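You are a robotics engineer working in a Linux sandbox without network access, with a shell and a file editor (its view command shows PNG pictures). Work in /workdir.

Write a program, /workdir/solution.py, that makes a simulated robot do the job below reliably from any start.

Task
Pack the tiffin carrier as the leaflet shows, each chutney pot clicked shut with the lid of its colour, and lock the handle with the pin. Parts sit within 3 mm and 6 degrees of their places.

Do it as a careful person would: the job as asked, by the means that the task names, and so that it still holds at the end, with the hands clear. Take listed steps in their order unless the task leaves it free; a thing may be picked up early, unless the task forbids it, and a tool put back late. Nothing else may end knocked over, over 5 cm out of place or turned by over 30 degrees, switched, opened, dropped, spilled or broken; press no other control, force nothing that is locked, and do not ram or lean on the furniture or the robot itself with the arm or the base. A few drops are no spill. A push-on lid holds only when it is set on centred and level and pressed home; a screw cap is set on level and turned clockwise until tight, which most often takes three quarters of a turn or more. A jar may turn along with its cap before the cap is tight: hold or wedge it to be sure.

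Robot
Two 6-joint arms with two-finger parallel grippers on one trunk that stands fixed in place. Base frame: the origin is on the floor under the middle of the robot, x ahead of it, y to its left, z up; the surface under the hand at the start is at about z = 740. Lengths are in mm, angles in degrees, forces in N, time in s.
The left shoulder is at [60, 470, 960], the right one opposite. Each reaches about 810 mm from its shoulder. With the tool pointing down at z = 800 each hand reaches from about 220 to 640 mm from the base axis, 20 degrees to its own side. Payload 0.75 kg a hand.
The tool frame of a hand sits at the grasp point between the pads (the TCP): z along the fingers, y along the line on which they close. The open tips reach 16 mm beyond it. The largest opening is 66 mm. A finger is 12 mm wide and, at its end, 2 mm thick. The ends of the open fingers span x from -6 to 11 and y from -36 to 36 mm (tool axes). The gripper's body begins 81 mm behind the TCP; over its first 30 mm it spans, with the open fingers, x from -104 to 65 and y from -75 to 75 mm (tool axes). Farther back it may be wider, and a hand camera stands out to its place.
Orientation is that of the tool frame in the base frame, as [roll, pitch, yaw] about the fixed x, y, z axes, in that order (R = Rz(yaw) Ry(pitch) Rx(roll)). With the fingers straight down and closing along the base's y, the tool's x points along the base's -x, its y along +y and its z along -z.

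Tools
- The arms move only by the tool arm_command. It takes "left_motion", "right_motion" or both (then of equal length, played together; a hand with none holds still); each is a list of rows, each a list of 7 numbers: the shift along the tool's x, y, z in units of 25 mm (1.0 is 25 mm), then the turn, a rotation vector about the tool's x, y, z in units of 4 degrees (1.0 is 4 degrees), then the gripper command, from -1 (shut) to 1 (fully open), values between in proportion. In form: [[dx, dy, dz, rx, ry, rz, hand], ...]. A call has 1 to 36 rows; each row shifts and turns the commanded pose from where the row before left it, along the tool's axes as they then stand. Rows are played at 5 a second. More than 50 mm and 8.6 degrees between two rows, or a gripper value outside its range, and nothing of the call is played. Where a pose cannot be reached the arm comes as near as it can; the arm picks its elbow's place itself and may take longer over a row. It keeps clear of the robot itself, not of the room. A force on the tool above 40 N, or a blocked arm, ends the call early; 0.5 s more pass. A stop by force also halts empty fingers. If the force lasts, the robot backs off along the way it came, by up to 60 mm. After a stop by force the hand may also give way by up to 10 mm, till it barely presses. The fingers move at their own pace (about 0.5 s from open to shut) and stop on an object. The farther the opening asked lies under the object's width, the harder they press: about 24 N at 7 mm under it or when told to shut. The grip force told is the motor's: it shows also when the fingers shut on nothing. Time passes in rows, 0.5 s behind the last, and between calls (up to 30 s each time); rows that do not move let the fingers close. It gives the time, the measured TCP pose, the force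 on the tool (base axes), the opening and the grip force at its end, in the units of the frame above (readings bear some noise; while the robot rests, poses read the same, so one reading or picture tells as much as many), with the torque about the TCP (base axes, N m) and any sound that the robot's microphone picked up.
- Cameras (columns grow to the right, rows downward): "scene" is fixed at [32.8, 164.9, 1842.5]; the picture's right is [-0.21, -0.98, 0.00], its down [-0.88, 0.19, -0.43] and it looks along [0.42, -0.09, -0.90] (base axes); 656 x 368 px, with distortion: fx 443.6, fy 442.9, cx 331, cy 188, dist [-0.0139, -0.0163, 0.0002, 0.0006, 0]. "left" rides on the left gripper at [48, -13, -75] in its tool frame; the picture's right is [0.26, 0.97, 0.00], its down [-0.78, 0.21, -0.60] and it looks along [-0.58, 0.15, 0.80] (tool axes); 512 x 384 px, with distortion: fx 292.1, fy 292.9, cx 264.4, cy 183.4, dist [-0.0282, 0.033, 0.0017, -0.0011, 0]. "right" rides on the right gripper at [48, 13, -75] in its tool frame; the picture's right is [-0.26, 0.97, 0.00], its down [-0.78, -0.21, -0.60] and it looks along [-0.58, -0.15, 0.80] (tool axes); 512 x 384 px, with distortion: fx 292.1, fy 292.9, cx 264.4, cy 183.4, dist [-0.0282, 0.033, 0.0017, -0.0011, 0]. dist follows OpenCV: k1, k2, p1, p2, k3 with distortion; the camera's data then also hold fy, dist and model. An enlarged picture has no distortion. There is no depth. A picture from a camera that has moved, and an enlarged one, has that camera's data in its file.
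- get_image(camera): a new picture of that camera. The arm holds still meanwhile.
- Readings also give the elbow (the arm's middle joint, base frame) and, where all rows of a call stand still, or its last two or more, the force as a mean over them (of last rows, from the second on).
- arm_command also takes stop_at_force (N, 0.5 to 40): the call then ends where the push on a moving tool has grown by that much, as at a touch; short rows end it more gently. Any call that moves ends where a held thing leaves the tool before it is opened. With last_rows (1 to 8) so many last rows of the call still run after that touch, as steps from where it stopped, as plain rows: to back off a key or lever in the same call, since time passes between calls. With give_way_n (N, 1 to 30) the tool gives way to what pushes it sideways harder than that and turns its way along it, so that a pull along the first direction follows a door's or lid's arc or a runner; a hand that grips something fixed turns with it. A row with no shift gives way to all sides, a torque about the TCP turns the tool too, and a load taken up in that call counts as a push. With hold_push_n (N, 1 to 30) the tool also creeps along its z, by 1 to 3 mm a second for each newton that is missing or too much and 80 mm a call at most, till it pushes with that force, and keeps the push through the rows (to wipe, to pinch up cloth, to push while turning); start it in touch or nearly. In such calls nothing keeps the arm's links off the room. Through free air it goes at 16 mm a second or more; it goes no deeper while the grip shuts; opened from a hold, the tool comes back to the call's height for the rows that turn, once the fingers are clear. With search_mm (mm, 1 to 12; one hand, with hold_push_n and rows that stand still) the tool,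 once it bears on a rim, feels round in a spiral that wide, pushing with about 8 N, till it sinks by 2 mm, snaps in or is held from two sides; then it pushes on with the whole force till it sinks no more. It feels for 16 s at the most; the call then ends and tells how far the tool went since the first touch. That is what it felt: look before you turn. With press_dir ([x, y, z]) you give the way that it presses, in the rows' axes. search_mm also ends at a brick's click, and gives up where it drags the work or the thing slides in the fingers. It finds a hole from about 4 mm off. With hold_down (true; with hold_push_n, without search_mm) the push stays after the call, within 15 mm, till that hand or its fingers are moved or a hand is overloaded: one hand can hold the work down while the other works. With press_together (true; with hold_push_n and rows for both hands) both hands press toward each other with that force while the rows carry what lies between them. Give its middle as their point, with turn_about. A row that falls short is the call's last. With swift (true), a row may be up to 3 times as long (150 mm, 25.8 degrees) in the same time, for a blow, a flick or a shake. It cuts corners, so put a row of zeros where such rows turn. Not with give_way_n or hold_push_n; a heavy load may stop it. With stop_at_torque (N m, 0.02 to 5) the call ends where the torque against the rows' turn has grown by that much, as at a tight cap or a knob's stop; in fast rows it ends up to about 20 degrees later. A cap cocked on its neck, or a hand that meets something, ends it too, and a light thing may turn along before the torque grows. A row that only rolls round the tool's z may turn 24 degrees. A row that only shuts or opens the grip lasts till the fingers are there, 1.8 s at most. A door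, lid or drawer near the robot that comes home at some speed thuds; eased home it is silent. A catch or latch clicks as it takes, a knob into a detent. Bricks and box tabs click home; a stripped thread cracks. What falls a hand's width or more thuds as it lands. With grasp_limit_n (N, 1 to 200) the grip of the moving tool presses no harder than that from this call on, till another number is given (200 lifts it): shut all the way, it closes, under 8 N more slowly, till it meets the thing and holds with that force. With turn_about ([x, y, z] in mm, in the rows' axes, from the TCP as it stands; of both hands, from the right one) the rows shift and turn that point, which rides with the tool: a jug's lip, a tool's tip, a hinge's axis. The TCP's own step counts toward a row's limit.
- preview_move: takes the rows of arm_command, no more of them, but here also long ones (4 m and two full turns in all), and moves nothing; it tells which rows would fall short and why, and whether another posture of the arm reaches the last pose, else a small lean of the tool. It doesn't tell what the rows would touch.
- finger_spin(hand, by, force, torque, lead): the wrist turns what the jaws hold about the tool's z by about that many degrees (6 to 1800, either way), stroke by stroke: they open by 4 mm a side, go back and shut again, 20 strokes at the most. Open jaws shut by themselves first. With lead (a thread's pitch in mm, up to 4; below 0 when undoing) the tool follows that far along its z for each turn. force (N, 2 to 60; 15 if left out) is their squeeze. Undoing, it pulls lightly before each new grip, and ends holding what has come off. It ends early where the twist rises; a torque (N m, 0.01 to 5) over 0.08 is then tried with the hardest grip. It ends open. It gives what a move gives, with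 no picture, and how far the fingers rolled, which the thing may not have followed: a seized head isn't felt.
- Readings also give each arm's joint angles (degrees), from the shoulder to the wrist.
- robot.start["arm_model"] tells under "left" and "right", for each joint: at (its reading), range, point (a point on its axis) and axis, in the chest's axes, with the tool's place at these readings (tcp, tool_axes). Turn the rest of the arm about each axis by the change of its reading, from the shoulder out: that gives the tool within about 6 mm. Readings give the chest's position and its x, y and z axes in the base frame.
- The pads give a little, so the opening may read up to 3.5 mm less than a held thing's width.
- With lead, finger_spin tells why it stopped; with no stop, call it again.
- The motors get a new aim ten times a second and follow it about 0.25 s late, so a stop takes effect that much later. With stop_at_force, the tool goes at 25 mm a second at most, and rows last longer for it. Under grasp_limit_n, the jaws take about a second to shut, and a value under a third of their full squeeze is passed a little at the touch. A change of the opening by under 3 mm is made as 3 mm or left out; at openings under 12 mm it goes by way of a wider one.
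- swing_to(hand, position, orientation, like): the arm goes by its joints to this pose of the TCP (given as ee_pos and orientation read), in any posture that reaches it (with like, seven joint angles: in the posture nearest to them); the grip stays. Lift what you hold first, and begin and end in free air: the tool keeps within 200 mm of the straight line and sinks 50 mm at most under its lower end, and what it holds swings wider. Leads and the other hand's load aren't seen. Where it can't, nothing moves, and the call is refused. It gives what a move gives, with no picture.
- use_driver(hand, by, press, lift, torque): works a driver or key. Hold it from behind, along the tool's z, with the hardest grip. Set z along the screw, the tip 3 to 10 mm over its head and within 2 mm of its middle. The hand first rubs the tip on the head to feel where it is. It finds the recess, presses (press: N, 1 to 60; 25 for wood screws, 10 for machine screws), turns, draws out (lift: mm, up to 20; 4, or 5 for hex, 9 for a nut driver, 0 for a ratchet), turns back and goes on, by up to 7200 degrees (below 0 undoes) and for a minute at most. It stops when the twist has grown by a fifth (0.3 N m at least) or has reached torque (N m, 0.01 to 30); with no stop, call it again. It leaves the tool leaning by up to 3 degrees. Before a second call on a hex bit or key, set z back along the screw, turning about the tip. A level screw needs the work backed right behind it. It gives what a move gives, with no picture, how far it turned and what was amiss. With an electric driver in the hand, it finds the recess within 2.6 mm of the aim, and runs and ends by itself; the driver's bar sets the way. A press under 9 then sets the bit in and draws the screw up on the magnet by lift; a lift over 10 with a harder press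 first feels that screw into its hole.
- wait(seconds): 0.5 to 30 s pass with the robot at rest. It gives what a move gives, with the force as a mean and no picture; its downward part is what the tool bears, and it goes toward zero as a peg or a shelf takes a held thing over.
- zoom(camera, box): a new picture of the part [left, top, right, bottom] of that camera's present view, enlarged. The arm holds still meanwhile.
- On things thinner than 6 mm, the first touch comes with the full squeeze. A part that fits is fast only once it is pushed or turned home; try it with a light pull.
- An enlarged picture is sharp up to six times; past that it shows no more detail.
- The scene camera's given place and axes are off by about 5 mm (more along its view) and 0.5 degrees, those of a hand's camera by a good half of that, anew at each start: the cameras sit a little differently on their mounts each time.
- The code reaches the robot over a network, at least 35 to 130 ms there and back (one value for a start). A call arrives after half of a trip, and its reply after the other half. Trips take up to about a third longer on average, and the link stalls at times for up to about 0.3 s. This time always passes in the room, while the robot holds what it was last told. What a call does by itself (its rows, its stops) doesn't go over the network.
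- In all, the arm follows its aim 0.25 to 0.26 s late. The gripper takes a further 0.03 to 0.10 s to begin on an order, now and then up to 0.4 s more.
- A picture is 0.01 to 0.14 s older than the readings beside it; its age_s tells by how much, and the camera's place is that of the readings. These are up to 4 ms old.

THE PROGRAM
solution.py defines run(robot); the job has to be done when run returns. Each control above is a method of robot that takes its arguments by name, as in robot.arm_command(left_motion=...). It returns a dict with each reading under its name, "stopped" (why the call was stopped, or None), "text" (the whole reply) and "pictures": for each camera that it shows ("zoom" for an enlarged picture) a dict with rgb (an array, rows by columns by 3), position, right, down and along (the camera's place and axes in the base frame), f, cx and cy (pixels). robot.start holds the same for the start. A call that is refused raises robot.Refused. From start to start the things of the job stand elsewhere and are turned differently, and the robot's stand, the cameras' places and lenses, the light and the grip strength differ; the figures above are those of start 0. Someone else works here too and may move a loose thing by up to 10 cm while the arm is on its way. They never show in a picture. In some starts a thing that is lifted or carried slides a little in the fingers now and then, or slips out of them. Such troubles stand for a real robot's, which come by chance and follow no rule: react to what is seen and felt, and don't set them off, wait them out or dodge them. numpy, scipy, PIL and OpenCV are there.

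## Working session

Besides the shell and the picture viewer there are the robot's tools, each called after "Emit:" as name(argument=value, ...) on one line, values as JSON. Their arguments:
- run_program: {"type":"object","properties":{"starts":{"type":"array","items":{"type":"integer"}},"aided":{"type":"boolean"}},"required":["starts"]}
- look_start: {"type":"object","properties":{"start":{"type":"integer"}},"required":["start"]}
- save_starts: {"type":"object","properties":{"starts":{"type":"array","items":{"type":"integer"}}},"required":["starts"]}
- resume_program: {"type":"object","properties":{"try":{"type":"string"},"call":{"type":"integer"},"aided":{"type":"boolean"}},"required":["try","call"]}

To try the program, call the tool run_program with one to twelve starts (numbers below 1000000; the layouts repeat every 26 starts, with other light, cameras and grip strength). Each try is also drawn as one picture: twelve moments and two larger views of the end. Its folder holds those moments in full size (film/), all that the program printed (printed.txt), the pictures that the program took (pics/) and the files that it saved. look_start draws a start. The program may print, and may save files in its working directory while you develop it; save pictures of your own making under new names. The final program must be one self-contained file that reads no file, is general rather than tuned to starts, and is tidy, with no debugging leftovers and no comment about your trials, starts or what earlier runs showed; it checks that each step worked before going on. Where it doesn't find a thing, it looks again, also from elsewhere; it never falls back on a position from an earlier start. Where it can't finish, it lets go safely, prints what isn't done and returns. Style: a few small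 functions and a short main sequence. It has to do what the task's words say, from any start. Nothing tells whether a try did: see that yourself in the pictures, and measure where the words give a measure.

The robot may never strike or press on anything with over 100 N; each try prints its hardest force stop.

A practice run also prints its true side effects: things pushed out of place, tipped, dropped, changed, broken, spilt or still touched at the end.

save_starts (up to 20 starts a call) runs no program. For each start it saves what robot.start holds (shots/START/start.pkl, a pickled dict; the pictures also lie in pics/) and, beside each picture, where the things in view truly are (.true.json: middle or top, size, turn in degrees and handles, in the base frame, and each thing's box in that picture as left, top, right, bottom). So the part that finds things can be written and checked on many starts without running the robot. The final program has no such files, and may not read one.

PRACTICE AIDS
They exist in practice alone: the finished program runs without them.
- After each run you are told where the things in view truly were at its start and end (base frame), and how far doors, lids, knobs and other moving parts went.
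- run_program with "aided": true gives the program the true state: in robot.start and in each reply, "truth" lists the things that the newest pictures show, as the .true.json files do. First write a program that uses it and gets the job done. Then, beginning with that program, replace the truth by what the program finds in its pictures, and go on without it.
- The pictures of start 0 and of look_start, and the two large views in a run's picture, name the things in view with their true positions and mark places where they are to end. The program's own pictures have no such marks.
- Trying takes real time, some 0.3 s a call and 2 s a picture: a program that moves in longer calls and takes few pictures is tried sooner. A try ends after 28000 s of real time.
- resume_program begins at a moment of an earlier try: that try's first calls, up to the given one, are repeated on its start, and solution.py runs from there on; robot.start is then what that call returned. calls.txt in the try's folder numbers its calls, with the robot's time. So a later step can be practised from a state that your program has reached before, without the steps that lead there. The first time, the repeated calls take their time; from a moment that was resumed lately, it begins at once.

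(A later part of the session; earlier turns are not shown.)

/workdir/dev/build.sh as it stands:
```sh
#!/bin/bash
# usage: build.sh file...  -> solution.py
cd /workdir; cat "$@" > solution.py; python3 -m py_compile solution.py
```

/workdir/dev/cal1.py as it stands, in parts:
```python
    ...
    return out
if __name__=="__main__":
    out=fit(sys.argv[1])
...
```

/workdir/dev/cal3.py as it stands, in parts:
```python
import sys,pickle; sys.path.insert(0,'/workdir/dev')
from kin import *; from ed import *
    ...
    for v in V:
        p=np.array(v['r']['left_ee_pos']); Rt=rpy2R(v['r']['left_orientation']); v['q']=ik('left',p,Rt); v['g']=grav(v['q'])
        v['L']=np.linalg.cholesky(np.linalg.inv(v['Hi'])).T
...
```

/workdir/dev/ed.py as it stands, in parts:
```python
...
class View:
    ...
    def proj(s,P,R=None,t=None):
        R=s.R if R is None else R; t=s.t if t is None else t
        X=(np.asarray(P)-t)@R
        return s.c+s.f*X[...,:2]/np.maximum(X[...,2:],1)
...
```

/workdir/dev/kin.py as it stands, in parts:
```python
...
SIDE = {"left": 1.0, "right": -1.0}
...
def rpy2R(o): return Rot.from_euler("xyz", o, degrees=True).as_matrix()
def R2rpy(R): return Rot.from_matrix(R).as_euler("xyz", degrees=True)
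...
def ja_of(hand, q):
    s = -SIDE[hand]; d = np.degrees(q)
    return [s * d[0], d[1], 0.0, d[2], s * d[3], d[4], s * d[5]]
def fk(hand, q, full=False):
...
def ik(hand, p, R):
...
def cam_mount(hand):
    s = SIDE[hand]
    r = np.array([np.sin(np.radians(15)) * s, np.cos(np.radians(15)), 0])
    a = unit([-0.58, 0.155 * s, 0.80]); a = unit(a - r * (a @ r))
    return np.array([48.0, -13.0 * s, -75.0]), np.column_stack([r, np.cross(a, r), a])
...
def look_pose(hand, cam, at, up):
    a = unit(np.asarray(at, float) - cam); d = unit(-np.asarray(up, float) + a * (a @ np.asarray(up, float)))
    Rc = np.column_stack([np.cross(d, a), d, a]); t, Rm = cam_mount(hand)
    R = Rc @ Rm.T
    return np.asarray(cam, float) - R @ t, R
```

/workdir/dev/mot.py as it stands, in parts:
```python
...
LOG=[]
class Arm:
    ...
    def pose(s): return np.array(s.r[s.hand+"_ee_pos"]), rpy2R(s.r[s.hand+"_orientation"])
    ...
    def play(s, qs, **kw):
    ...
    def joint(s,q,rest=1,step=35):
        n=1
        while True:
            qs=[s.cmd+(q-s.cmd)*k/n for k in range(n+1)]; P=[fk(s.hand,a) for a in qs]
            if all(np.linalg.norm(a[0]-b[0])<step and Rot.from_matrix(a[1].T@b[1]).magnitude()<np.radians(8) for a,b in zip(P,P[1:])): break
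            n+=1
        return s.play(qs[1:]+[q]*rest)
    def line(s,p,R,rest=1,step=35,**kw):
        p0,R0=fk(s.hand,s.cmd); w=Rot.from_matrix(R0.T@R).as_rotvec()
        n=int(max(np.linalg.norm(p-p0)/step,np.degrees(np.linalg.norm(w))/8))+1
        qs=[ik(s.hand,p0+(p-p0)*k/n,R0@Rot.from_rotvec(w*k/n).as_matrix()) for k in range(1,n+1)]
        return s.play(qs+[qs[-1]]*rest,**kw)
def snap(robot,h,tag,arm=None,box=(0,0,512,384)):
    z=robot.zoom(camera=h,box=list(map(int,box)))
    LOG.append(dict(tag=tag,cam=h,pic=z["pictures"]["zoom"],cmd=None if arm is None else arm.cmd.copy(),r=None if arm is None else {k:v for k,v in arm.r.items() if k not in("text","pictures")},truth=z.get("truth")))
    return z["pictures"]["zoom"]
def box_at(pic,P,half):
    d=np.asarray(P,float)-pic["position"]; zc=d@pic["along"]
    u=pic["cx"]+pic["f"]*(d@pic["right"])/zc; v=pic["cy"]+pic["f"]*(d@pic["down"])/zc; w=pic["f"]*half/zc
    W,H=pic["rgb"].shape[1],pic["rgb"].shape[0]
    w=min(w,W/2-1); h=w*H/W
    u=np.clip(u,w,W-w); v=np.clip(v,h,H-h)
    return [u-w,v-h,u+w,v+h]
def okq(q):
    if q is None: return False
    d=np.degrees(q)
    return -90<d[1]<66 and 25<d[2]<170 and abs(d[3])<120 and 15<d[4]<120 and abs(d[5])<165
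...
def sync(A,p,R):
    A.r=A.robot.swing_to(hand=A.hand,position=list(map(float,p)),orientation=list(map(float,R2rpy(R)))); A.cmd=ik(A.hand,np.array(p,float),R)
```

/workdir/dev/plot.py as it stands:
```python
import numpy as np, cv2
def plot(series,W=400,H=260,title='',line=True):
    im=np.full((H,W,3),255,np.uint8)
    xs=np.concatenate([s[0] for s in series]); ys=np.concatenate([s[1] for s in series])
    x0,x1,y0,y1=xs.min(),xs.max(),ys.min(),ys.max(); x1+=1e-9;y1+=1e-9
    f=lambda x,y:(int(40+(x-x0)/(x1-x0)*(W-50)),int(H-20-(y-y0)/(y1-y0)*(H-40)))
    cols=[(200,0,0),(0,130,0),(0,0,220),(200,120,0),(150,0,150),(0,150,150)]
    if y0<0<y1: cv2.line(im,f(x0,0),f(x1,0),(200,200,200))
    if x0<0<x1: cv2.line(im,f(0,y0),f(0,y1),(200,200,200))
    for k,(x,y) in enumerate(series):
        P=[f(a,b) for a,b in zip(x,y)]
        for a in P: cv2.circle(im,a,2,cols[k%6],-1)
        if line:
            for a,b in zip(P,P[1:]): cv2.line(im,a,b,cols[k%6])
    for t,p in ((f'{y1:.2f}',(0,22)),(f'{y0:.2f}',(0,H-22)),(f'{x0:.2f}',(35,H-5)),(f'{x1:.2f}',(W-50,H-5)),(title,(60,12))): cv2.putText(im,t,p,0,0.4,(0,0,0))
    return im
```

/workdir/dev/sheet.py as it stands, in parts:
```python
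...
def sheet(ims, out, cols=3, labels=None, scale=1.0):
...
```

View /workdir/tmp/a.png

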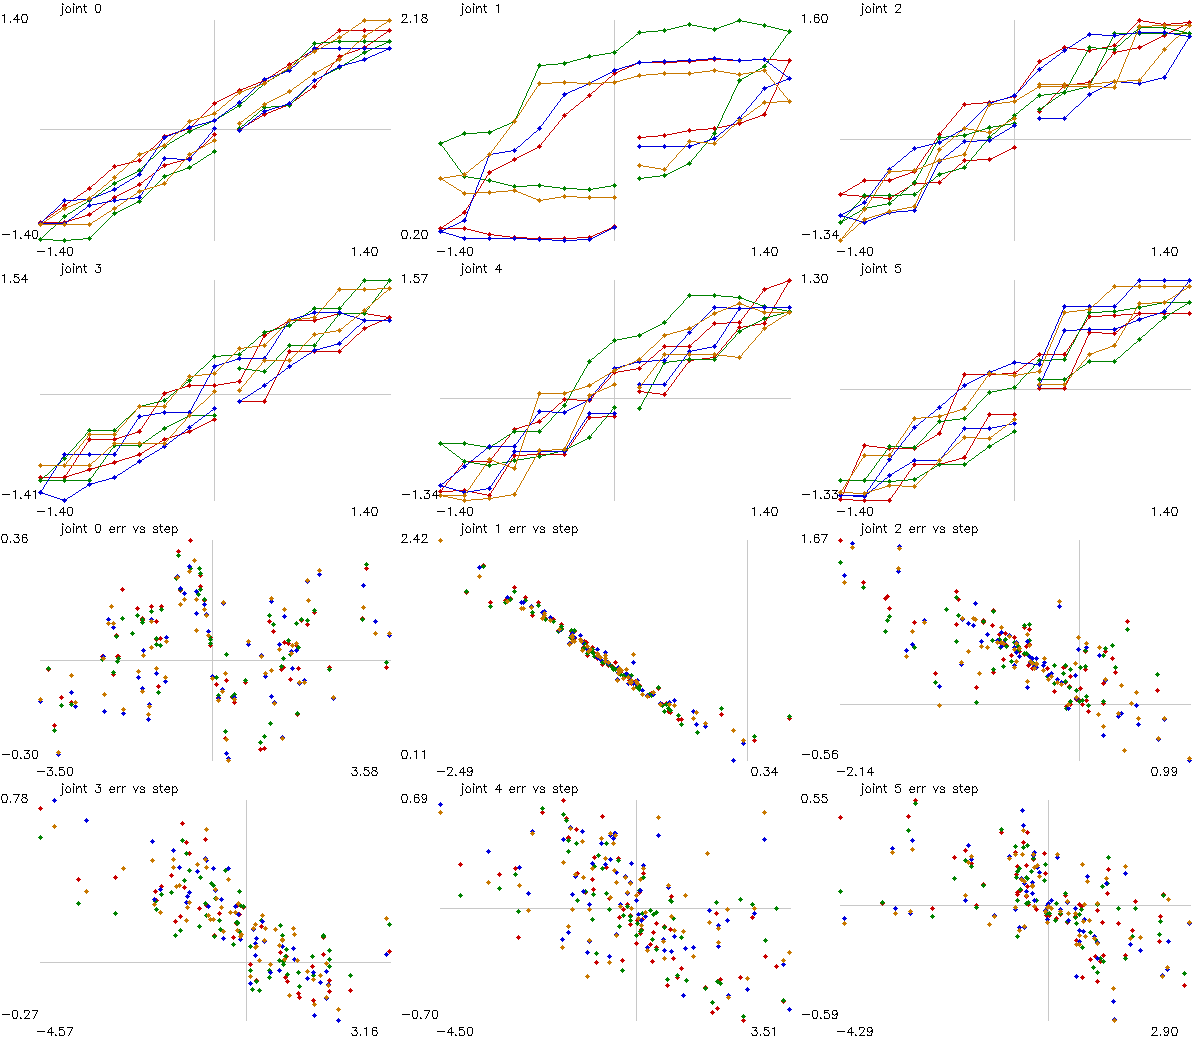

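```bash
cd /workdir; cat > tmp/t.py <<'EOF'
import sys,pickle,glob; sys.path.insert(0,'dev')
from kin import *
np.set_printoptions(linewidth=200,suppress=True,precision=2,floatmode='fixed')
T=pickle.load(open('runs/007_start0/trace.pkl','rb'))
def jac(q):
    p,R,P,A=fk('left',q,True); return np.array([np.r_[np.cross(a,p-o)/1000,a] for o,a in zip(P,A)]).T
q0=T[27][0]
for j in (0,5,4):
    print('joint',j)
    for c,qj,q,F,M in T[28*j:28*j+28]:
        print(np.degrees(c-q0)[j].round(2),np.degrees((q+qj)/2-q0),'tau',jac(q).T@np.r_[F,M],'xyz',fk('left',q)[0]-fk('left',q0)[0])
EOF
python3 tmp/t.py
```

```text
joint 0
0.2 [ 0.01  1.66  0.08 -0.07  0.16 -0.14] tau [ 0.39 -0.07 -2.32  0.14 -1.49 -0.01] xyz [ -1.00   0.30 -12.50]
0.4 [ 0.20  1.64  0.08 -0.06  0.18  0.06] tau [ 0.10 -0.23 -2.55  0.04 -1.53  0.00] xyz [ -0.50   1.60 -12.20]
0.6 [ 0.33  1.42  0.39 -0.07 -0.12  0.08] tau [-0.31  0.08 -2.33 -0.22 -1.54 -0.01] xyz [ -0.50   2.80 -12.20]
0.8 [ 0.55  1.42  0.42 -0.07 -0.14  0.06] tau [ 0.12  0.29 -1.56 -0.02 -1.15 -0.07] xyz [  0.20   4.40 -12.40]
1.0 [ 0.93  1.42  0.38 -0.07  0.00  0.09] tau [-0.42  1.13 -0.06 -0.15 -0.74 -0.01] xyz [  1.20   6.80 -12.00]
1.2 [ 1.05  1.42  0.38 -0.12  0.01  0.11] tau [ 0.16  0.93  0.14  0.14 -0.52  0.02] xyz [  1.40   7.30 -11.90]
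1.4 [ 1.26  1.40  0.42 -0.11 -0.02  0.33] tau [-0.35  0.64 -0.42 -0.08 -0.76  0.02] xyz [  1.90   8.90 -12.10]
1.2 [ 1.26  1.39  0.41 -0.11  0.00  0.33] tau [ 0.23  0.55 -0.60  0.15 -0.84  0.02] xyz [  1.90   8.90 -11.90]
1.0 [ 1.26  1.33  0.42 -0.11  0.06  0.33] tau [-0.22  0.83  0.10 -0.02 -0.51  0.06] xyz [  1.80   8.90 -11.80]
0.8 [ 1.03  1.33  0.39 -0.12  0.08  0.05] tau [ 0.12  0.75  0.07  0.17 -0.49  0.06] xyz [  1.00   7.20 -11.50]
0.6 [ 0.83  1.33  0.38 -0.12 -0.01 -0.01] tau [ 0.14  0.35 -1.46  0.07 -1.04 -0.03] xyz [  0.70   5.70 -11.50]
0.4 [ 0.63  1.31  0.39 -0.07 -0.15 -0.02] tau [ 0.23  0.47 -1.22  0.11 -0.93 -0.00] xyz [  0.70   4.50 -11.30]
0.2 [ 0.50  1.30  0.41 -0.07 -0.21  0.01] tau [ 0.29  0.64 -0.97  0.21 -1.10  0.05] xyz [  0.10   3.60 -11.30]
0.0 [ 0.34  1.30  0.41 -0.07 -0.16 -0.01] tau [ 0.23  0.21 -1.16  0.14 -0.98 -0.00] xyz [ -0.30   2.80 -11.40]
-0.2 [ 0.02  1.30  0.37 -0.07 -0.08  0.02] tau [ 0.04  0.42 -0.80  0.05 -0.86 -0.02] xyz [ -1.60   0.80 -11.00]
-0.4 [-0.09  1.24  0.39 -0.07 -0.08  0.02] tau [-0.18  0.29 -1.59 -0.02 -1.27  0.02] xyz [ -2.10   0.20 -11.00]
-0.6 [-0.38  1.25  0.43 -0.07 -0.08  0.02] tau [-0.12  0.19 -0.99  0.01 -0.87  0.04] xyz [ -3.00  -1.70 -11.00]
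-0.8 [-0.47  1.22  0.41 -0.12  0.07  0.05] tau [-0.28  0.85  0.21 -0.08 -0.43  0.02] xyz [ -3.90  -2.10 -10.90]
-1.0 [-0.74  1.24  0.38 -0.12  0.19  0.03] tau [ 0.41  0.99  0.70  0.24 -0.15  0.04] xyz [ -4.90  -3.60 -10.80]
-1.2 [-0.96  1.24  0.37 -0.12  0.20  0.05] tau [-0.05  0.95  1.16  0.03  0.28 -0.00] xyz [ -5.70  -5.10 -10.70]
-1.4 [-1.18  1.21  0.30 -0.12  0.19 -0.01] tau [-0.08  1.07  1.39 -0.02  0.27  0.02] xyz [ -6.30  -6.60 -10.10]
-1.2 [-1.17  1.21  0.28 -0.12  0.26  0.14] tau [-0.28  0.27 -0.16 -0.11 -0.22  0.01] xyz [ -6.20  -6.60 -10.00]
-1.0 [-1.07  1.20  0.31 -0.12  0.19  0.19] tau [0.03 0.73 0.74 0.03 0.15 0.01] xyz [ -6.00  -5.90 -10.10]
-0.8 [-0.86  1.21  0.26 -0.12  0.28  0.21] tau [-0.23  1.15  0.68 -0.10 -0.08 -0.00] xyz [-5.00 -4.60 -9.80]
-0.6 [-0.69  1.20  0.25 -0.12  0.30  0.23] tau [-0.38  0.88  0.88 -0.13  0.20 -0.01] xyz [-4.60 -3.70 -9.50]
-0.4 [-0.45  1.17  0.28 -0.12  0.25  0.32] tau [-0.21  0.75  0.32 -0.07 -0.13 -0.00] xyz [-3.60 -2.00 -9.40]
-0.2 [-0.36  1.17  0.27 -0.12  0.26  0.31] tau [ 0.03  0.70 -0.42  0.06 -0.58 -0.01] xyz [-3.30 -1.50 -9.30]
0.0 [-0.06  1.19  0.27 -0.12  0.20  0.31] tau [ 0.12  0.48  0.20  0.12 -0.10  0.03] xyz [-2.20  0.30 -9.50]
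joint 5
0.2 [ 0.01  0.71  0.37  0.07 -0.24  0.00] tau [ 0.03  0.04  0.20 -0.06  0.02 -0.05] xyz [-0.80  0.50 -6.90]
0.4 [ 0.01  0.71  0.37  0.07 -0.24  0.00] tau [-0.09  0.05 -1.17 -0.10 -0.89 -0.02] xyz [-0.80  0.50 -6.90]
0.6 [ 0.01  0.71  0.39 -0.03 -0.25  0.67] tau [-0.15 -0.13 -0.62  0.02 -0.24  0.04] xyz [-1.00  0.30 -7.00]
0.8 [ 0.01  0.73  0.36 -0.03 -0.19  0.67] tau [-0.06 -0.36 -0.82  0.03 -0.38 -0.01] xyz [-1.10  0.30 -7.00]
1.0 [ 0.01  0.73  0.36  0.08 -0.19  0.91] tau [-0.01  0.20  0.20 -0.11 -0.09 -0.03] xyz [-0.90  0.70 -7.00]
1.2 [ 0.01  0.73  0.36  0.08 -0.19  0.91] tau [ 0.15  0.16  0.14  0.01 -0.12 -0.03] xyz [-0.90  0.70 -7.00]
1.4 [ 0.01  0.73  0.36  0.08 -0.19  0.91] tau [ 0.17 -0.71 -1.13  0.05 -0.51  0.01] xyz [-0.90  0.70 -7.00]
1.2 [ 0.01  0.72  0.37  0.08 -0.19  0.90] tau [-0.26  0.15 -0.61 -0.19 -0.60 -0.01] xyz [-1.00  0.70 -7.00]
1.0 [ 0.01  0.71  0.38  0.08 -0.20  0.90] tau [ 0.22  0.30 -0.06  0.07 -0.27  0.01] xyz [-1.10  0.70 -7.00]
0.8 [ 0.02  0.72  0.38 -0.03 -0.19  0.87] tau [-0.07  0.02 -0.27  0.08 -0.24  0.04] xyz [-1.20  0.50 -7.00]
0.6 [ 0.01  0.71  0.39 -0.03 -0.20  0.87] tau [ 0.07 -0.24 -0.34  0.11 -0.14  0.01] xyz [-1.30  0.50 -7.00]
0.4 [ 0.02  0.71  0.39  0.07 -0.20  0.41] tau [ 0.14 -0.16  0.02  0.02 -0.04  0.00] xyz [-1.10  0.80 -7.00]
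0.2 [ 0.02  0.71  0.39  0.07 -0.20  0.41] tau [ 0.02  0.13 -0.13 -0.09 -0.31 -0.03] xyz [-1.10  0.80 -7.00]
-0.0 [-0.01  0.71  0.39  0.02 -0.20  0.19] tau [ 0.39 -0.04 -0.09  0.26 -0.04  0.03] xyz [-1.30  0.50 -7.00]
-0.2 [ 0.02  0.71  0.39 -0.03 -0.20  0.18] tau [ 0.08  0.01 -0.05  0.11 -0.06  0.05] xyz [-1.30  0.50 -7.00]
-0.4 [ 0.02  0.71  0.39 -0.03 -0.20  0.18] tau [-0.21  0.06 -0.35  0.00 -0.29  0.04] xyz [-1.30  0.50 -7.00]
-0.6 [-0.01  0.70  0.40  0.12 -0.15 -0.53] tau [ 0.34  0.04  0.36  0.09  0.06 -0.04] xyz [-1.20  0.80 -7.00]
-0.8 [-0.01  0.71  0.39  0.01 -0.15 -0.71] tau [ 0.25 -0.29 -0.32  0.20 -0.08  0.03] xyz [-1.30  0.50 -7.00]
-1.0 [-0.01  0.71  0.39  0.01 -0.15 -0.71] tau [-0.17 -0.14 -0.47 -0.00 -0.27  0.04] xyz [-1.30  0.50 -7.00]
-1.2 [ 0.02  0.71  0.39 -0.04 -0.15 -0.67] tau [-0.08  0.34 -0.13  0.04 -0.28  0.04] xyz [-1.30  0.50 -7.00]
-1.4 [-0.01  0.70  0.40  0.11 -0.15 -1.32] tau [-0.05 -0.29 -0.89 -0.06 -0.60  0.03] xyz [-1.20  0.80 -7.00]
-1.2 [-0.01  0.69  0.41  0.11 -0.16 -1.33] tau [ 0.42 -0.20 -0.29  0.13 -0.23 -0.02] xyz [-1.30  0.80 -7.00]
-1.0 [-0.01  0.69  0.41  0.11 -0.16 -1.33] tau [0.34 0.03 0.48 0.12 0.18 0.01] xyz [-1.30  0.80 -7.00]
-0.8 [ 0.00  0.68  0.43  0.01 -0.16 -0.90] tau [-0.22 -0.50 -0.28 -0.07  0.04 -0.02] xyz [-1.50  0.70 -7.00]
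-0.6 [ 0.00  0.68  0.43  0.01 -0.16 -0.90] tau [ 0.21 -0.60 -0.46  0.15 -0.02  0.01] xyz [-1.50  0.70 -7.00]
-0.4 [ 0.00  0.72  0.38  0.11 -0.10 -0.82] tau [ 0.05  0.32  0.67 -0.08  0.20 -0.01] xyz [-1.30  1.00 -7.00]
-0.2 [ 0.00  0.71  0.39  0.02 -0.10 -0.30] tau [ 0.08  0.03 -0.27  0.06 -0.21 -0.00] xyz [-1.50  0.80 -7.00]
0.0 [-0.00  0.71  0.38  0.02 -0.10 -0.31] tau [-0.27  0.23  0.12 -0.06 -0.04 -0.02] xyz [-1.50  0.70 -7.00]
joint 4
0.2 [-0.01  0.71  0.35 -0.28  0.10  0.07] tau [-0.14 -0.21 -0.26 -0.17 -0.05 -0.04] xyz [-2.30 -0.20 -6.60]
0.4 [-0.01  0.70  0.40 -0.28  0.06  0.08] tau [-0.13 -0.56 -1.69 -0.14 -0.81  0.00] xyz [-2.50 -0.00 -6.90]
0.6 [ 0.02  0.70  0.41 -0.33  0.50  0.12] tau [-0.13 -0.01  0.77 -0.15  0.40 -0.04] xyz [-4.00  0.90 -7.00]
0.8 [ 0.02  0.70  0.41 -0.33  0.55  0.12] tau [ 0.29 -0.08 -0.31  0.05 -0.27 -0.03] xyz [-4.00  0.90 -7.00]
1.0 [ 0.04  0.68  0.44 -0.32  0.94  0.13] tau [ 0.19  0.25  0.85  0.01  0.30 -0.02] xyz [-5.30  1.90 -7.00]
1.2 [ 0.04  0.70  0.41 -0.21  0.99  0.12] tau [-0.02 -0.47 -0.43 -0.11 -0.05  0.01] xyz [-5.20  2.30 -7.00]
1.4 [ 0.02  0.69  0.40 -0.20  1.57  0.10] tau [-0.25  0.17  0.96 -0.15  0.45 -0.01] xyz [-6.90  3.00 -6.60]
1.2 [0.00 0.69 0.41 0.10 1.45 0.09] tau [-0.05  0.26  0.61 -0.13  0.43 -0.05] xyz [-6.20  3.50 -6.80]
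1.0 [0.01 0.68 0.42 0.09 1.00 0.10] tau [-0.03 -0.23 -0.40  0.05 -0.02  0.02] xyz [-5.00  2.90 -6.80]
0.8 [0.01 0.69 0.42 0.09 0.99 0.10] tau [ 0.26  0.28  0.61  0.16  0.38 -0.00] xyz [-5.00  2.90 -6.90]
0.6 [0.03 0.69 0.42 0.09 0.69 0.12] tau [ 0.43  0.12  0.24  0.30  0.27 -0.00] xyz [-3.90  2.70 -7.00]
0.4 [0.04 0.70 0.41 0.09 0.69 0.13] tau [0.03 0.53 1.56 0.11 0.91 0.01] xyz [-3.80  2.70 -7.00]
0.2 [0.02 0.72 0.38 0.08 0.40 0.11] tau [-0.05 -0.42 -0.35  0.02  0.11 -0.00] xyz [-2.80  1.80 -7.00]
0.0 [0.02 0.70 0.41 0.08 0.34 0.11] tau [ 0.03  0.69  1.70  0.09  0.92 -0.01] xyz [-2.70  1.80 -7.00]
-0.2 [ 0.03  0.70  0.37  0.07 -0.02  0.12] tau [-0.08 -0.39 -0.19 -0.00  0.17  0.01] xyz [-1.30  1.10 -6.70]
-0.4 [ 0.03  0.71  0.36  0.07 -0.02  0.13] tau [ 0.15  0.62  1.85  0.09  0.92 -0.01] xyz [-1.20  1.10 -6.70]
-0.6 [ 0.02  0.69  0.36  0.06 -0.30  0.12] tau [-0.17 -0.11 -0.01 -0.01  0.22  0.02] xyz [-0.50  0.50 -6.50]
-0.8 [ 0.02  0.68  0.38  0.06 -0.41  0.12] tau [0.32 0.35 1.04 0.22 0.69 0.04] xyz [-0.30  0.40 -6.50]
-1.0 [ 0.04  0.71  0.37  0.05 -0.83  0.14] tau [-0.07 -0.12 -0.36  0.05 -0.06  0.04] xyz [ 1.20 -0.20 -6.80]
-1.2 [ 0.04  0.71  0.37  0.00 -0.83  0.14] tau [-0.34 -0.16  0.19 -0.12  0.31 -0.00] xyz [ 1.20 -0.20 -6.90]
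-1.4 [ 0.01  0.71  0.36  0.05 -1.23  0.09] tau [-0.05 -0.09  0.02  0.07  0.22  0.03] xyz [ 2.40 -1.00 -6.80]
-1.2 [ 0.01  0.73  0.34  0.05 -1.22  0.10] tau [-0.03 -0.26 -0.85  0.05 -0.34  0.02] xyz [ 2.60 -1.00 -6.80]
-1.0 [ 0.03  0.73  0.36 -0.00 -1.29  0.14] tau [ 0.29 -0.31 -1.47  0.18 -0.75  0.01] xyz [ 2.50 -1.00 -7.00]
-0.8 [ 0.02  0.70  0.40  0.01 -0.75  0.06] tau [ 0.05  0.62  1.61 -0.04  0.68  0.02] xyz [ 0.60 -0.20 -7.00]
-0.6 [ 0.02  0.70  0.38  0.01 -0.74  0.07] tau [ 0.37  0.27  0.19  0.13 -0.05  0.03] xyz [ 0.70 -0.20 -6.90]
-0.4 [ 0.02  0.70  0.38  0.01 -0.74  0.07] tau [-0.08 -0.36 -1.32 -0.10 -0.76 -0.03] xyz [ 0.70 -0.20 -6.90]
-0.2 [ 0.01  0.70  0.40  0.07 -0.25  0.06] tau [ 0.08  0.23  0.74 -0.03  0.26 -0.01] xyz [-0.90  0.60 -7.00]
0.0 [ 0.02  0.71  0.38  0.07 -0.24  0.01] tau [-0.20  0.16  0.31 -0.15  0.00  0.01] xyz [-0.80  0.60 -6.90]
```

```bash
cd /workdir && cat > dev/x4.py <<'EOF'
def run(robot):
    rng=np.random.default_rng(1)
    L=Arm(robot,"left"); out=[]
    sync(L,np.array([420,280,1000.]),rpy2R([180,0,150])); q0=L.cmd.copy()
    A=np.radians([0.4,1.0,0.6,0.6,0.6,0.6])
    for k in range(14):
        for cfg in ((0,4,0),(1,8,0.3),(1.5,8,0.3),(1.5,16,0.3),(2.2,16,0.2),(1.2,8,1.0),(1.5,30,0.3)):
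            q=q0+np.radians(rng.uniform(-1.5,1.5,6))
            L.joint(q,rest=0); e0=L.q()-q
            g,n,end=cfg
            S=np.array([1,1,-1,1,1,1])
            L.play([q+S*A*g*(1-(1-end)*i/(n-1))*(-1)**i for i in range(n)]+[q])
            out.append((cfg,q,e0,(L.trace[-1][1]+L.trace[-1][2])/2-q,L.pose()[0]-fk("left",q)[0]))
    pickle.dump(out,open("out.pkl","wb"))
EOF
dev/build.sh dev/kin.py dev/mot.py dev/x4.py; cat > tmp/t.py <<'EOF'
import sys,pickle,glob; import numpy as np
np.set_printoptions(linewidth=200,suppress=True,precision=2,floatmode='fixed')
for r in sorted(glob.glob('runs/008*')):
    O=pickle.load(open(r+'/out.pkl','rb')); print(r)
    for cfg in sorted(set(o[0] for o in O)):
        E=np.degrees([o[3] for o in O if o[0]==cfg]); X=np.array([o[4] for o in O if o[0]==cfg])
        print(cfg,'mean',E.mean(0),'std',E.std(0),'xyz',X.std(0))
EOF
```

```text
(no output)
```

Emit:
run_program(starts=[0,3], aided=true)

```text
start 0: the program ran to its end; ended at 400 s after 197 calls; force stops 0; side effects: none; picture: runs/008_start0/film.png
truly, at the start (base frame, mm): tiffin carrier middle [545.0, 80.0, 827.0], turned -90.0 degrees; ribbed tin middle [397.0, 255.0, 764.0], turned 171.0 degrees; three well tin middle [407.0, 454.0, 764.0], turned -120.0 degrees; quartered tin middle [625.0, 411.0, 764.0], turned -175.0 degrees; cheela roll middle [712.0, -301.0, 753.0], turned -41.0 degrees; cheela roll middle [521.0, -383.0, 753.0], turned 14.0 degrees; cheela roll middle [503.0, -182.0, 761.0], turned -91.0 degrees; laddoo middle [385.0, -310.0, 764.0], turned -90.0 degrees; laddoo middle [330.0, -128.0, 756.0], turned -4.0 degrees; laddoo middle [555.0, -310.0, 764.0], turned -90.0 degrees; laddoo middle [562.0, -226.0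, 764.0], turned -90.0 degrees; green chutney pot middle [493.0, -45.0, 753.0], turned 96.0 degrees; red chutney pot middle [408.0, -68.0, 753.0], turned 149.0 degrees; green chutney pot middle [317.0, -278.0, 753.0], turned 2.0 degrees; tiffin lid middle [562.0, 246.0, 749.0], turned -87.0 degrees; carrying handle middle [410.0, 59.0, 786.0], turned -90.0 degrees
truly, at the end (base frame, mm): tiffin carrier middle [545.0, 80.0, 827.0], turned -90.0 degrees; ribbed tin middle [397.0, 255.0, 764.0], turned 171.0 degrees; three well tin middle [407.0, 454.0, 764.0], turned -120.0 degrees; quartered tin middle [625.0, 411.0, 764.0], turned -175.0 degrees; cheela roll middle [712.0, -301.0, 753.0], turned -41.0 degrees; cheela roll middle [521.0, -383.0, 753.0], turned 14.0 degrees; cheela roll middle [503.0, -182.0, 761.0], turned -91.0 degrees; laddoo middle [385.0, -310.0, 764.0], turned -90.0 degrees; laddoo middle [330.0, -128.0, 756.0], turned -4.0 degrees; laddoo middle [555.0, -310.0, 764.0], turned -90.0 degrees; laddoo middle [562.0, -226.0, 764.0], turned -90.0 degrees; green chutney pot middle [493.0, -45.0, 753.0], turned 96.0 degrees; red chutney pot middle [408.0, -68.0, 753.0], turned 149.0 degrees; green chutney pot middle [317.0, -278.0, 753.0], turned 2.0 degrees; tiffin lid middle [562.0, 246.0, 749.0], turned -87.0 degrees; carrying handle middle [410.0, 59.0, 786.0], turned -90.0 degrees

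start 3: the program ran to its end; ended at 424 s after 197 calls; force stops 0; side effects: none; picture: runs/008_start3/film.png
truly, at the start (base frame, mm): tiffin carrier middle [481.0, 177.0, 827.0], turned -88.0 degrees; ribbed tin middle [364.0, 365.0, 764.0], turned -90.0 degrees; three well tin middle [335.0, 547.0, 764.0], turned -94.0 degrees; quartered tin middle [540.0, 536.0, 764.0], turned 35.0 degrees; cheela roll middle [552.0, -40.0, 753.0], turned -109.0 degrees; cheela roll middle [358.0, -109.0, 761.0], turned 170.0 degrees; cheela roll middle [301.0, -181.0, 761.0], turned -153.0 degrees; laddoo middle [332.0, -280.0, 756.0], turned 40.0 degrees; laddoo middle [588.0, -117.0, 756.0], turned 126.0 degrees; laddoo middle [505.0, -210.0, 764.0], turned -90.0 degrees; laddoo middle [637.0, -263.0, 756.0], turned -77.0 degrees; green chutney pot middle [413.0, 55.0, 753.0], turned 3.0 degrees; red chutney pot middle [478.0, 56.0, 753.0], turned 98.0 degrees; green chutney pot middle [319.0, -28.0, 753.0], turned -161.0 degrees; tiffin lid middle [507.0, 354.0, 749.0], turned -87.0 degrees; carrying handle middle [339.0, 157.0, 786.0], turned -92.0 degrees
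truly, at the end (base frame, mm): tiffin carrier middle [481.0, 177.0, 827.0], turned -88.0 degrees; ribbed tin middle [364.0, 365.0, 764.0], turned -90.0 degrees; three well tin middle [335.0, 547.0, 764.0], turned -94.0 degrees; quartered tin middle [540.0, 536.0, 764.0], turned 35.0 degrees; cheela roll middle [552.0, -40.0, 753.0], turned -109.0 degrees; cheela roll middle [358.0, -109.0, 761.0], turned 170.0 degrees; cheela roll middle [301.0, -181.0, 761.0], turned -153.0 degrees; laddoo middle [332.0, -280.0, 756.0], turned 40.0 degrees; laddoo middle [588.0, -117.0, 756.0], turned 126.0 degrees; laddoo middle [505.0, -210.0, 764.0], turned -90.0 degrees; laddoo middle [637.0, -263.0, 756.0], turned -77.0 degrees; green chutney pot middle [413.0, 55.0, 753.0], turned 3.0 degrees; red chutney pot middle [478.0, 56.0, 753.0], turned 98.0 degrees; green chutney pot middle [319.0, -28.0, 753.0], turned -161.0 degrees; tiffin lid middle [507.0, 354.0, 749.0], turned -87.0 degrees; carrying handle middle [339.0, 157.0, 786.0], turned -92.0 degrees
```

```bash
cd /workdir; python3 tmp/t.py
```

```text
runs/008_start0
(0, 4, 0) mean [ 0.20  1.03  0.57 -0.11 -0.21  0.24] std [0.18 0.63 0.36 0.18 0.32 0.30] xyz [1.54 1.02 4.31]
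(1, 8, 0.3) mean [ 0.23  1.26  0.45 -0.03 -0.27  0.27] std [0.14 0.21 0.14 0.09 0.17 0.15] xyz [1.05 0.54 1.04]
(1.2, 8, 1.0) mean [ 0.17  1.04  0.65 -0.22 -0.44  0.12] std [0.16 0.12 0.18 0.06 0.17 0.19] xyz [0.90 1.06 0.78]
(1.5, 8, 0.3) mean [ 0.23  1.22  0.50 -0.07 -0.27  0.24] std [0.13 0.12 0.15 0.09 0.20 0.20] xyz [0.81 0.70 1.11]
(1.5, 16, 0.3) mean [ 0.20  1.15  0.52 -0.02 -0.26  0.22] std [0.14 0.11 0.14 0.08 0.14 0.21] xyz [0.68 0.72 0.91]
(1.5, 30, 0.3) mean [ 0.21  1.07  0.50 -0.00 -0.33  0.21] std [0.16 0.09 0.11 0.08 0.20 0.19] xyz [0.97 0.85 0.81]
(2.2, 16, 0.2) mean [ 0.22  1.07  0.51 -0.03 -0.38  0.24] std [0.17 0.12 0.10 0.04 0.17 0.17] xyz [1.04 0.92 0.75]
runs/008_start3
(0, 4, 0) mean [ 0.27  1.09  0.56 -0.10 -0.22  0.33] std [0.21 0.59 0.45 0.14 0.23 0.20] xyz [1.71 1.49 4.82]
(1, 8, 0.3) mean [ 0.17  1.21  0.53 -0.05 -0.27  0.15] std [0.18 0.15 0.15 0.09 0.17 0.23] xyz [0.70 1.06 1.28]
(1.2, 8, 1.0) mean [ 0.18  1.06  0.56 -0.16 -0.49  0.22] std [0.18 0.10 0.20 0.09 0.24 0.21] xyz [1.31 0.95 1.09]
(1.5, 8, 0.3) mean [ 0.19  1.19  0.53 -0.12 -0.28  0.23] std [0.17 0.11 0.12 0.09 0.21 0.20] xyz [0.91 1.16 1.18]
(1.5, 16, 0.3) mean [ 0.22  1.07  0.59 -0.11 -0.26  0.26] std [0.16 0.17 0.18 0.08 0.15 0.19] xyz [0.75 1.09 1.04]
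(1.5, 30, 0.3) mean [ 0.22  1.13  0.55 -0.10 -0.38  0.23] std [0.17 0.11 0.13 0.09 0.23 0.18] xyz [0.88 0.92 0.79]
(2.2, 16, 0.2) mean [ 0.20  1.02  0.62 -0.12 -0.34  0.23] std [0.19 0.17 0.19 0.08 0.20 0.22] xyz [1.52 1.07 1.09]
```

```bash
cd /workdir; cat > tmp/t.py <<'EOF'
import sys,pickle,glob; import numpy as np; sys.path.insert(0,'dev')
from plot import *; from sheet import sheet
Os=[[o for o in pickle.load(open(r+'/out.pkl','rb')) if o[0][0]>0] for r in sorted(glob.glob('runs/008*'))]
ims=[]
for j in range(6):
    ims.append(plot([(np.arange(len(O)),np.degrees([o[3][j] for o in O])) for O in Os],title=f'j{j} err vs time'))
for j in range(6):
    ims.append(plot([(np.degrees([o[1][j] for o in O]),np.degrees([o[3][j] for o in O])) for O in Os],title=f'j{j} err vs q',line=False))
sheet(ims,'tmp/a.png',3)
EOF
python3 tmp/t.py
```

```text
(no output)
```

View /workdir/tmp/a.png

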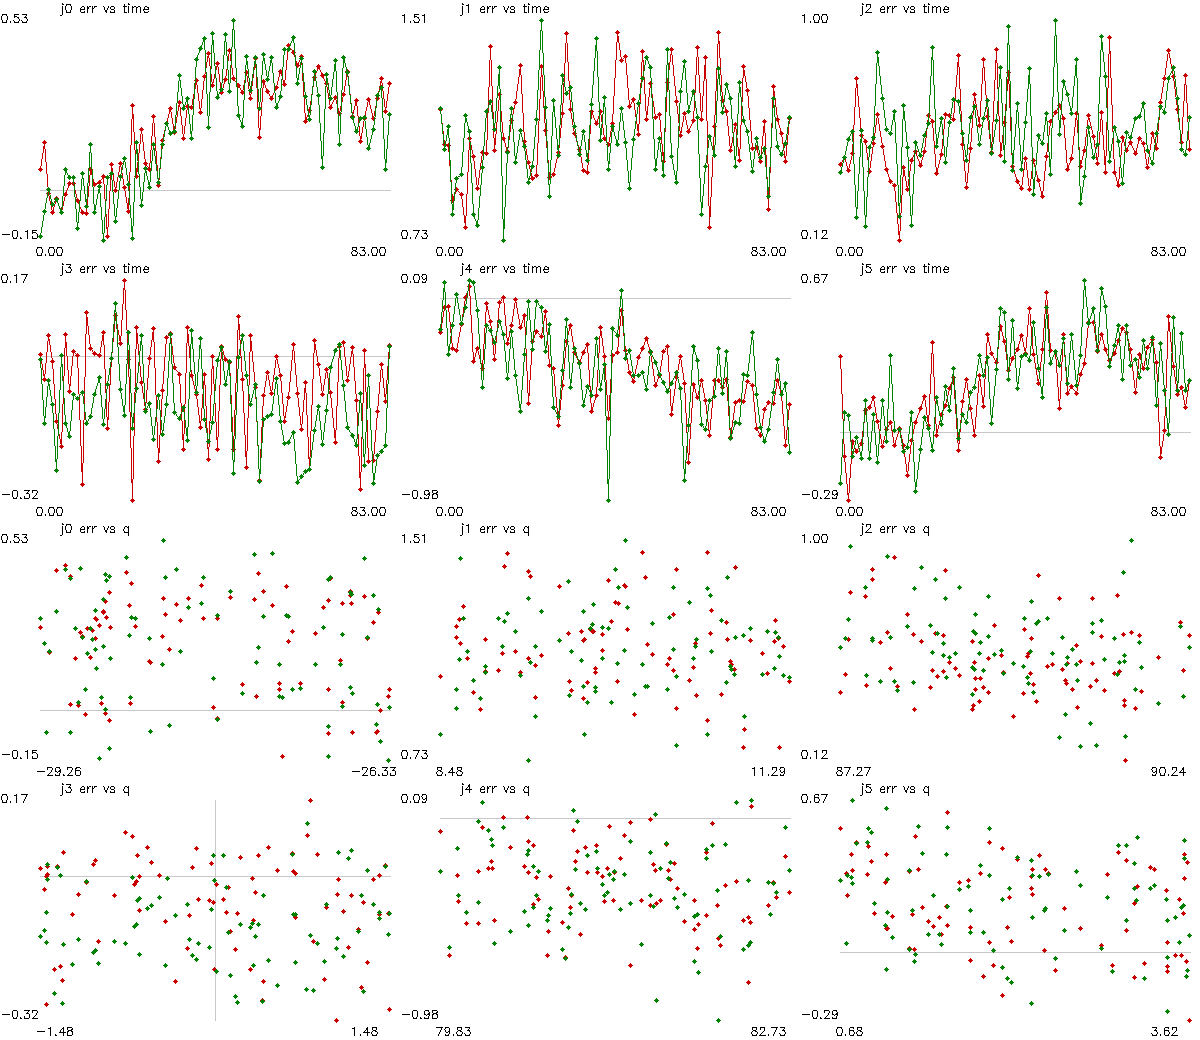

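```bash
cd /workdir; cat > tmp/t.py <<'EOF'
import sys,pickle,glob; import numpy as np; sys.path.insert(0,'dev')
exec(open('dev/kin.py').read()); exec(open('dev/mot.py').read()); exec(open('dev/x4.py').read().replace('pickle.dump(out,open("out.pkl","wb"))',''))
np.set_printoptions(linewidth=200,suppress=True,precision=2,floatmode='fixed')
Os=[pickle.load(open(r+'/out.pkl','rb')) for r in sorted(glob.glob('runs/008*'))]
E=np.mean([[o[3] for o in O] for O in Os],0); use=np.array([o[0][0]>0 for o in Os[0]])
class Fake:
    def __init__(s,mode): s.mode=mode; s.start=pickle.load(open('shots/0/start.pkl','rb')); s.log=[]
    def rep(s):
        q=ik('left',s.p,s.R); s.log.append(q)
        return {'left_ee_pos':s.p,'left_orientation':R2rpy(s.R),'stopped':None,'left_joint angles':ja_of('left',q),'left_contact_force':0,'left_wrist_torque':0}
    def swing_to(s,hand,position,orientation): s.p=np.array(position); s.R=rpy2R(orientation); return s.rep()
    def arm_command(s,left_motion):
        for r in left_motion:
            r=np.array(r)
            if s.mode=='row2': r=np.round(r,2)
            if s.mode=='row3': r=np.round(r,3)
            dR=Rot.from_rotvec(np.radians(r[3:6]*4)).as_matrix()
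            if s.mode=='euler': dR=Rot.from_euler('xyz',r[3:6]*4,degrees=True).as_matrix()
            if s.mode=='after': s.R=s.R@dR; s.p=s.p+s.R@r[:3]*25; continue
            s.p=s.p+s.R@r[:3]*25; s.R=s.R@dR
            if s.mode=='rowpose': s.p=np.round(s.p,1); s.R=rpy2R(np.round(R2rpy(s.R),1))
        if s.mode=='callpose': s.p=np.round(s.p,1); s.R=rpy2R(np.round(R2rpy(s.R),1))
        return s.rep()
for mode in ('none','row2','row3','euler','after','rowpose','callpose'):
    f=Fake(mode); run(f); Q=np.array(f.log[2::2]); D=Q-np.array([o[1] for o in Os[0]])
    print(mode,np.degrees(D[use].std(0)),np.degrees((E-D)[use].std(0)),np.degrees((E-D)[use].mean(0)))
EOF
python3 tmp/t.py
```

```text
none [0.00 0.00 0.00 0.00 0.00 0.00] [0.16 0.13 0.13 0.08 0.18 0.18] [ 0.20  1.12  0.54 -0.09 -0.33  0.22]
row2 [0.28 0.08 0.15 0.10 0.16 0.25] [0.17 0.16 0.20 0.12 0.17 0.20] [-0.24  1.23  0.47  0.10 -0.11  0.18]
row3 [0.01 0.03 0.03 0.01 0.02 0.01] [0.16 0.13 0.13 0.08 0.17 0.17] [ 0.19  1.08  0.57 -0.13 -0.29  0.19]
euler [1.67 1.96 3.02 3.79 3.95 5.43] [1.79 1.99 2.99 3.81 3.82 5.31] [ 3.26  4.38 -4.31 -6.66  6.07 -9.08]
after [17.82  9.98  4.31  0.73 10.53 17.85] [17.72 10.02  4.32  0.72 10.66 17.75] [-24.24  22.89  -5.76  -0.12 -15.75 -24.25]
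rowpose [0.10 0.14 0.28 0.24 0.32 0.83] [0.24 0.16 0.32 0.28 0.44 0.96] [ 0.25  0.73  1.34  0.04 -1.29  1.65]
callpose [0.10 0.05 0.07 0.19 0.07 0.08] [0.25 0.15 0.15 0.22 0.19 0.23] [ 0.27  1.05  0.65 -0.19 -0.51  0.26]
```

```bash
cd /workdir && cat > dev/c0.py <<'EOF'
# calibration of the left arm at start 0 (development only)
import sys,pickle; sys.path.insert(0,'/workdir/dev')
from kin import *; from ed import *
def true_tool(x,q,hand='left'):
    p,R=fk(hand,q+np.radians(x[:6])); Rb=Rot.from_rotvec(np.radians([x[12],x[13],0])).as_matrix(); b=np.array([60,470*SIDE[hand],960.])
    return b+Rb@(p-b)+x[14:17],Rb@R
def true_cam(x,q,hand='left'):
    p,R=true_tool(x,q,hand); t,Rm=cam_mount(hand)
    return p+R@(t+x[9:12]),R@Rm@Rot.from_rotvec(np.radians(x[6:9])).as_matrix()
def cmd_for(x,p,R,hand='left'):
    Rb=Rot.from_rotvec(np.radians([x[12],x[13],0])).as_matrix(); b=np.array([60,470*SIDE[hand],960.])
    q=ik(hand,b+Rb.T@(np.asarray(p,float)-x[14:17]-b),Rb.T@R)
    return None if q is None else q-np.radians(x[:6])
def qread(r,hand='left'): return ik(hand,np.array(r[hand+'_ee_pos']),rpy2R(r[hand+'_orientation']))
def view(e,x,fs=1.007):
    v=View(e['pic']); v.t,v.R=true_cam(x,qread(e['r'],e['cam']),e['cam']); v.f*=fs; return v
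def ortho(v,o,ex,ey,w,h,s,grid=10):
    o,ex,ey=[np.asarray(a,float) for a in (o,ex,ey)]
    X,Y=np.meshgrid(np.arange(-w*s,w*s)/s,-np.arange(-h*s,h*s)/s); uv=v.proj(o+X[...,None]*ex+Y[...,None]*ey).astype(np.float32)
    im=cv2.remap(v.rgb,uv[...,0],uv[...,1],cv2.INTER_CUBIC); ov=im.copy()
    for k in range(-int(w//grid),int(w//grid)+1):
        x=int(round((k*grid+w)*s)); cv2.line(ov,(x,0),(x,im.shape[0]),(0,255,255) if k else (255,0,0)); cv2.putText(im,str(k*grid),(x+1,im.shape[0]-4),0,0.35,(255,255,0))
    for k in range(-int(h//grid),int(h//grid)+1):
        y=int(round((h-k*grid)*s)); cv2.line(ov,(0,y),(im.shape[1],y),(0,255,255) if k else (255,0,0)); cv2.putText(im,str(k*grid),(1,y-2),0,0.35,(255,255,0))
    return cv2.addWeighted(im,0.7,ov,0.3,0)
if __name__=="__main__":
    np.set_printoptions(suppress=True,precision=3,linewidth=200)
    V=pickle.load(open('runs/005_start0/fit2.pkl','rb'))
    def res(x):
        o=[]
        for v in V:
            t,R=true_cam(x,qread(v['r'])); o.append(np.linalg.cholesky(np.linalg.inv(v['Hi'])).T@np.r_[Rot.from_matrix(v['R'].T@R).as_rotvec()*300,t-v['t']]/10)
        return np.r_[np.concatenate(o),x*0.02,x[6:9]*0.3]
    r=least_squares(res,np.zeros(17),loss='soft_l1'); print(r.cost,list(map(float,r.x.round(3))))
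    np.save('dev/x0.npy',r.x)
EOF
python3 dev/c0.py
cat > dev/x5.py <<'EOF'
import sys; sys.path.insert(0,'/workdir/dev')
import c0
X=np.load('/workdir/dev/x0.npy')
def T(z,name): return [t for t in z if t['name']==name][0]
def run(robot):
    L=Arm(robot,"left"); Rr=Arm(robot,"right")
    Rr.joint(ik("right",np.array([330,-450,1080.]),rpy2R([180,0,180])))
    def look(tag,cam,at,zooms,up=(0,0,-1),via=None):
        p,R=look_pose("left",np.array(cam,float),at,up); q=c0.cmd_for(X,p,R)
        print(tag,p.round(),None if q is None else np.degrees(q).round(),flush=True)
        if not okq(q): print("skip"); return
        p0,R0=fk("left",L.cmd); 
        if p0[2]<980:
            q1=L.cmd.copy(); q1[1]-=np.radians(20*(990-p0[2])/190); L.joint(q1,rest=0)
        q1=q.copy(); q1[1]-=np.radians(max(0,20*(990-p[2])/190)); L.joint(q1,rest=0); L.joint(q,rest=4)
        pic=snap(robot,"left",tag,L); v=c0.view(LOG[-1],X)
        pic=dict(pic,position=v.t,right=v.R[:,0],down=v.R[:,1],along=v.R[:,2])
        for P,h in zooms:
            if callable(P): P=P(LOG[-1]['truth'])
            snap(robot,"left",tag+"_z",L,box_at(pic,P,h))
    look("ribside",[420,440,900],[397,255,764],[([397,255,764],100),([465,244,775],25),([329,266,775],25),([397,255,745],45)])
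    look("wellside",[250,480,880],[407,454,764],[([407,454,764],100),([373,395,775],25),([441,513,775],25),([407,454,750],50)])
    look("quartside",[470,560,890],[625,411,764],[([625,411,764],100),([557,405,775],25),([625,411,760],50)])
    look("quarttop",[540,440,960],[625,411,764],[([625,411,764],100)])
    look("lidside",[470,400,850],[562,246,750],[([562,246,750],80),([562,246,755],25),([530,299,745],20)])
    C=lambda d:(lambda t: np.array(T(t,"tiffin carrier")["centre"])*[1,1,0]+d)
    look("car0",[440,300,980],[545,80,830],[])
    look("car1",[430,200,990],[535,70,830],[(C([0,68,900]),20),(C([0,-68,900]),20),(C([0,0,745]),90),(C([0,68,745]),30)])
    look("car2",[500,330,930],[535,70,870],[(C([0,68,900]),20),(C([0,-68,900]),20),(C([0,0,745]),90)])
    look("car3",[290,100,920],[535,70,870],[(C([0,68,900]),20),(C([0,-68,900]),20),(C([0,0,745]),90),(C([0,68,745]),30),(C([0,-68,745]),30),([410,59,790],100),([493,-45,753],30),([408,-68,753],30)])
    look("handletop",[340,80,1000],[385,50,770],[([410,127,762],25),([410,-9,762],25),([410,59,790],60),([360,-25,765],25),([360,140,765],25),([385,50,770],130)],up=(-1,0,0))
    look("handleside",[210,120,860],[385,50,770],[([410,59,790],100),([360,-25,765],25),([360,140,765],25),([410,100,790],40)])
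    look("handleend",[380,260,880],[385,50,770],[([410,59,790],60),([360,140,765],25),([410,100,790],35)])
    look("leaf",[420,200,1020],[730,80,850],[([700+dx,80+dy,830+dx*1.4],65) for dx in (-30,20,70) for dy in (-130,-45,45,130)])
    pickle.dump(LOG,open("log.pkl","wb"))
EOF
dev/build.sh dev/kin.py dev/mot.py dev/x5.py
```

```text
3.814352033273938 [-0.666, -0.548, -0.212, 2.461, 2.176, -2.218, 0.242, 0.088, 0.057, 3.913, -1.625, -7.789, 0.37, 0.665, 6.35, -2.715, 0.672]
```

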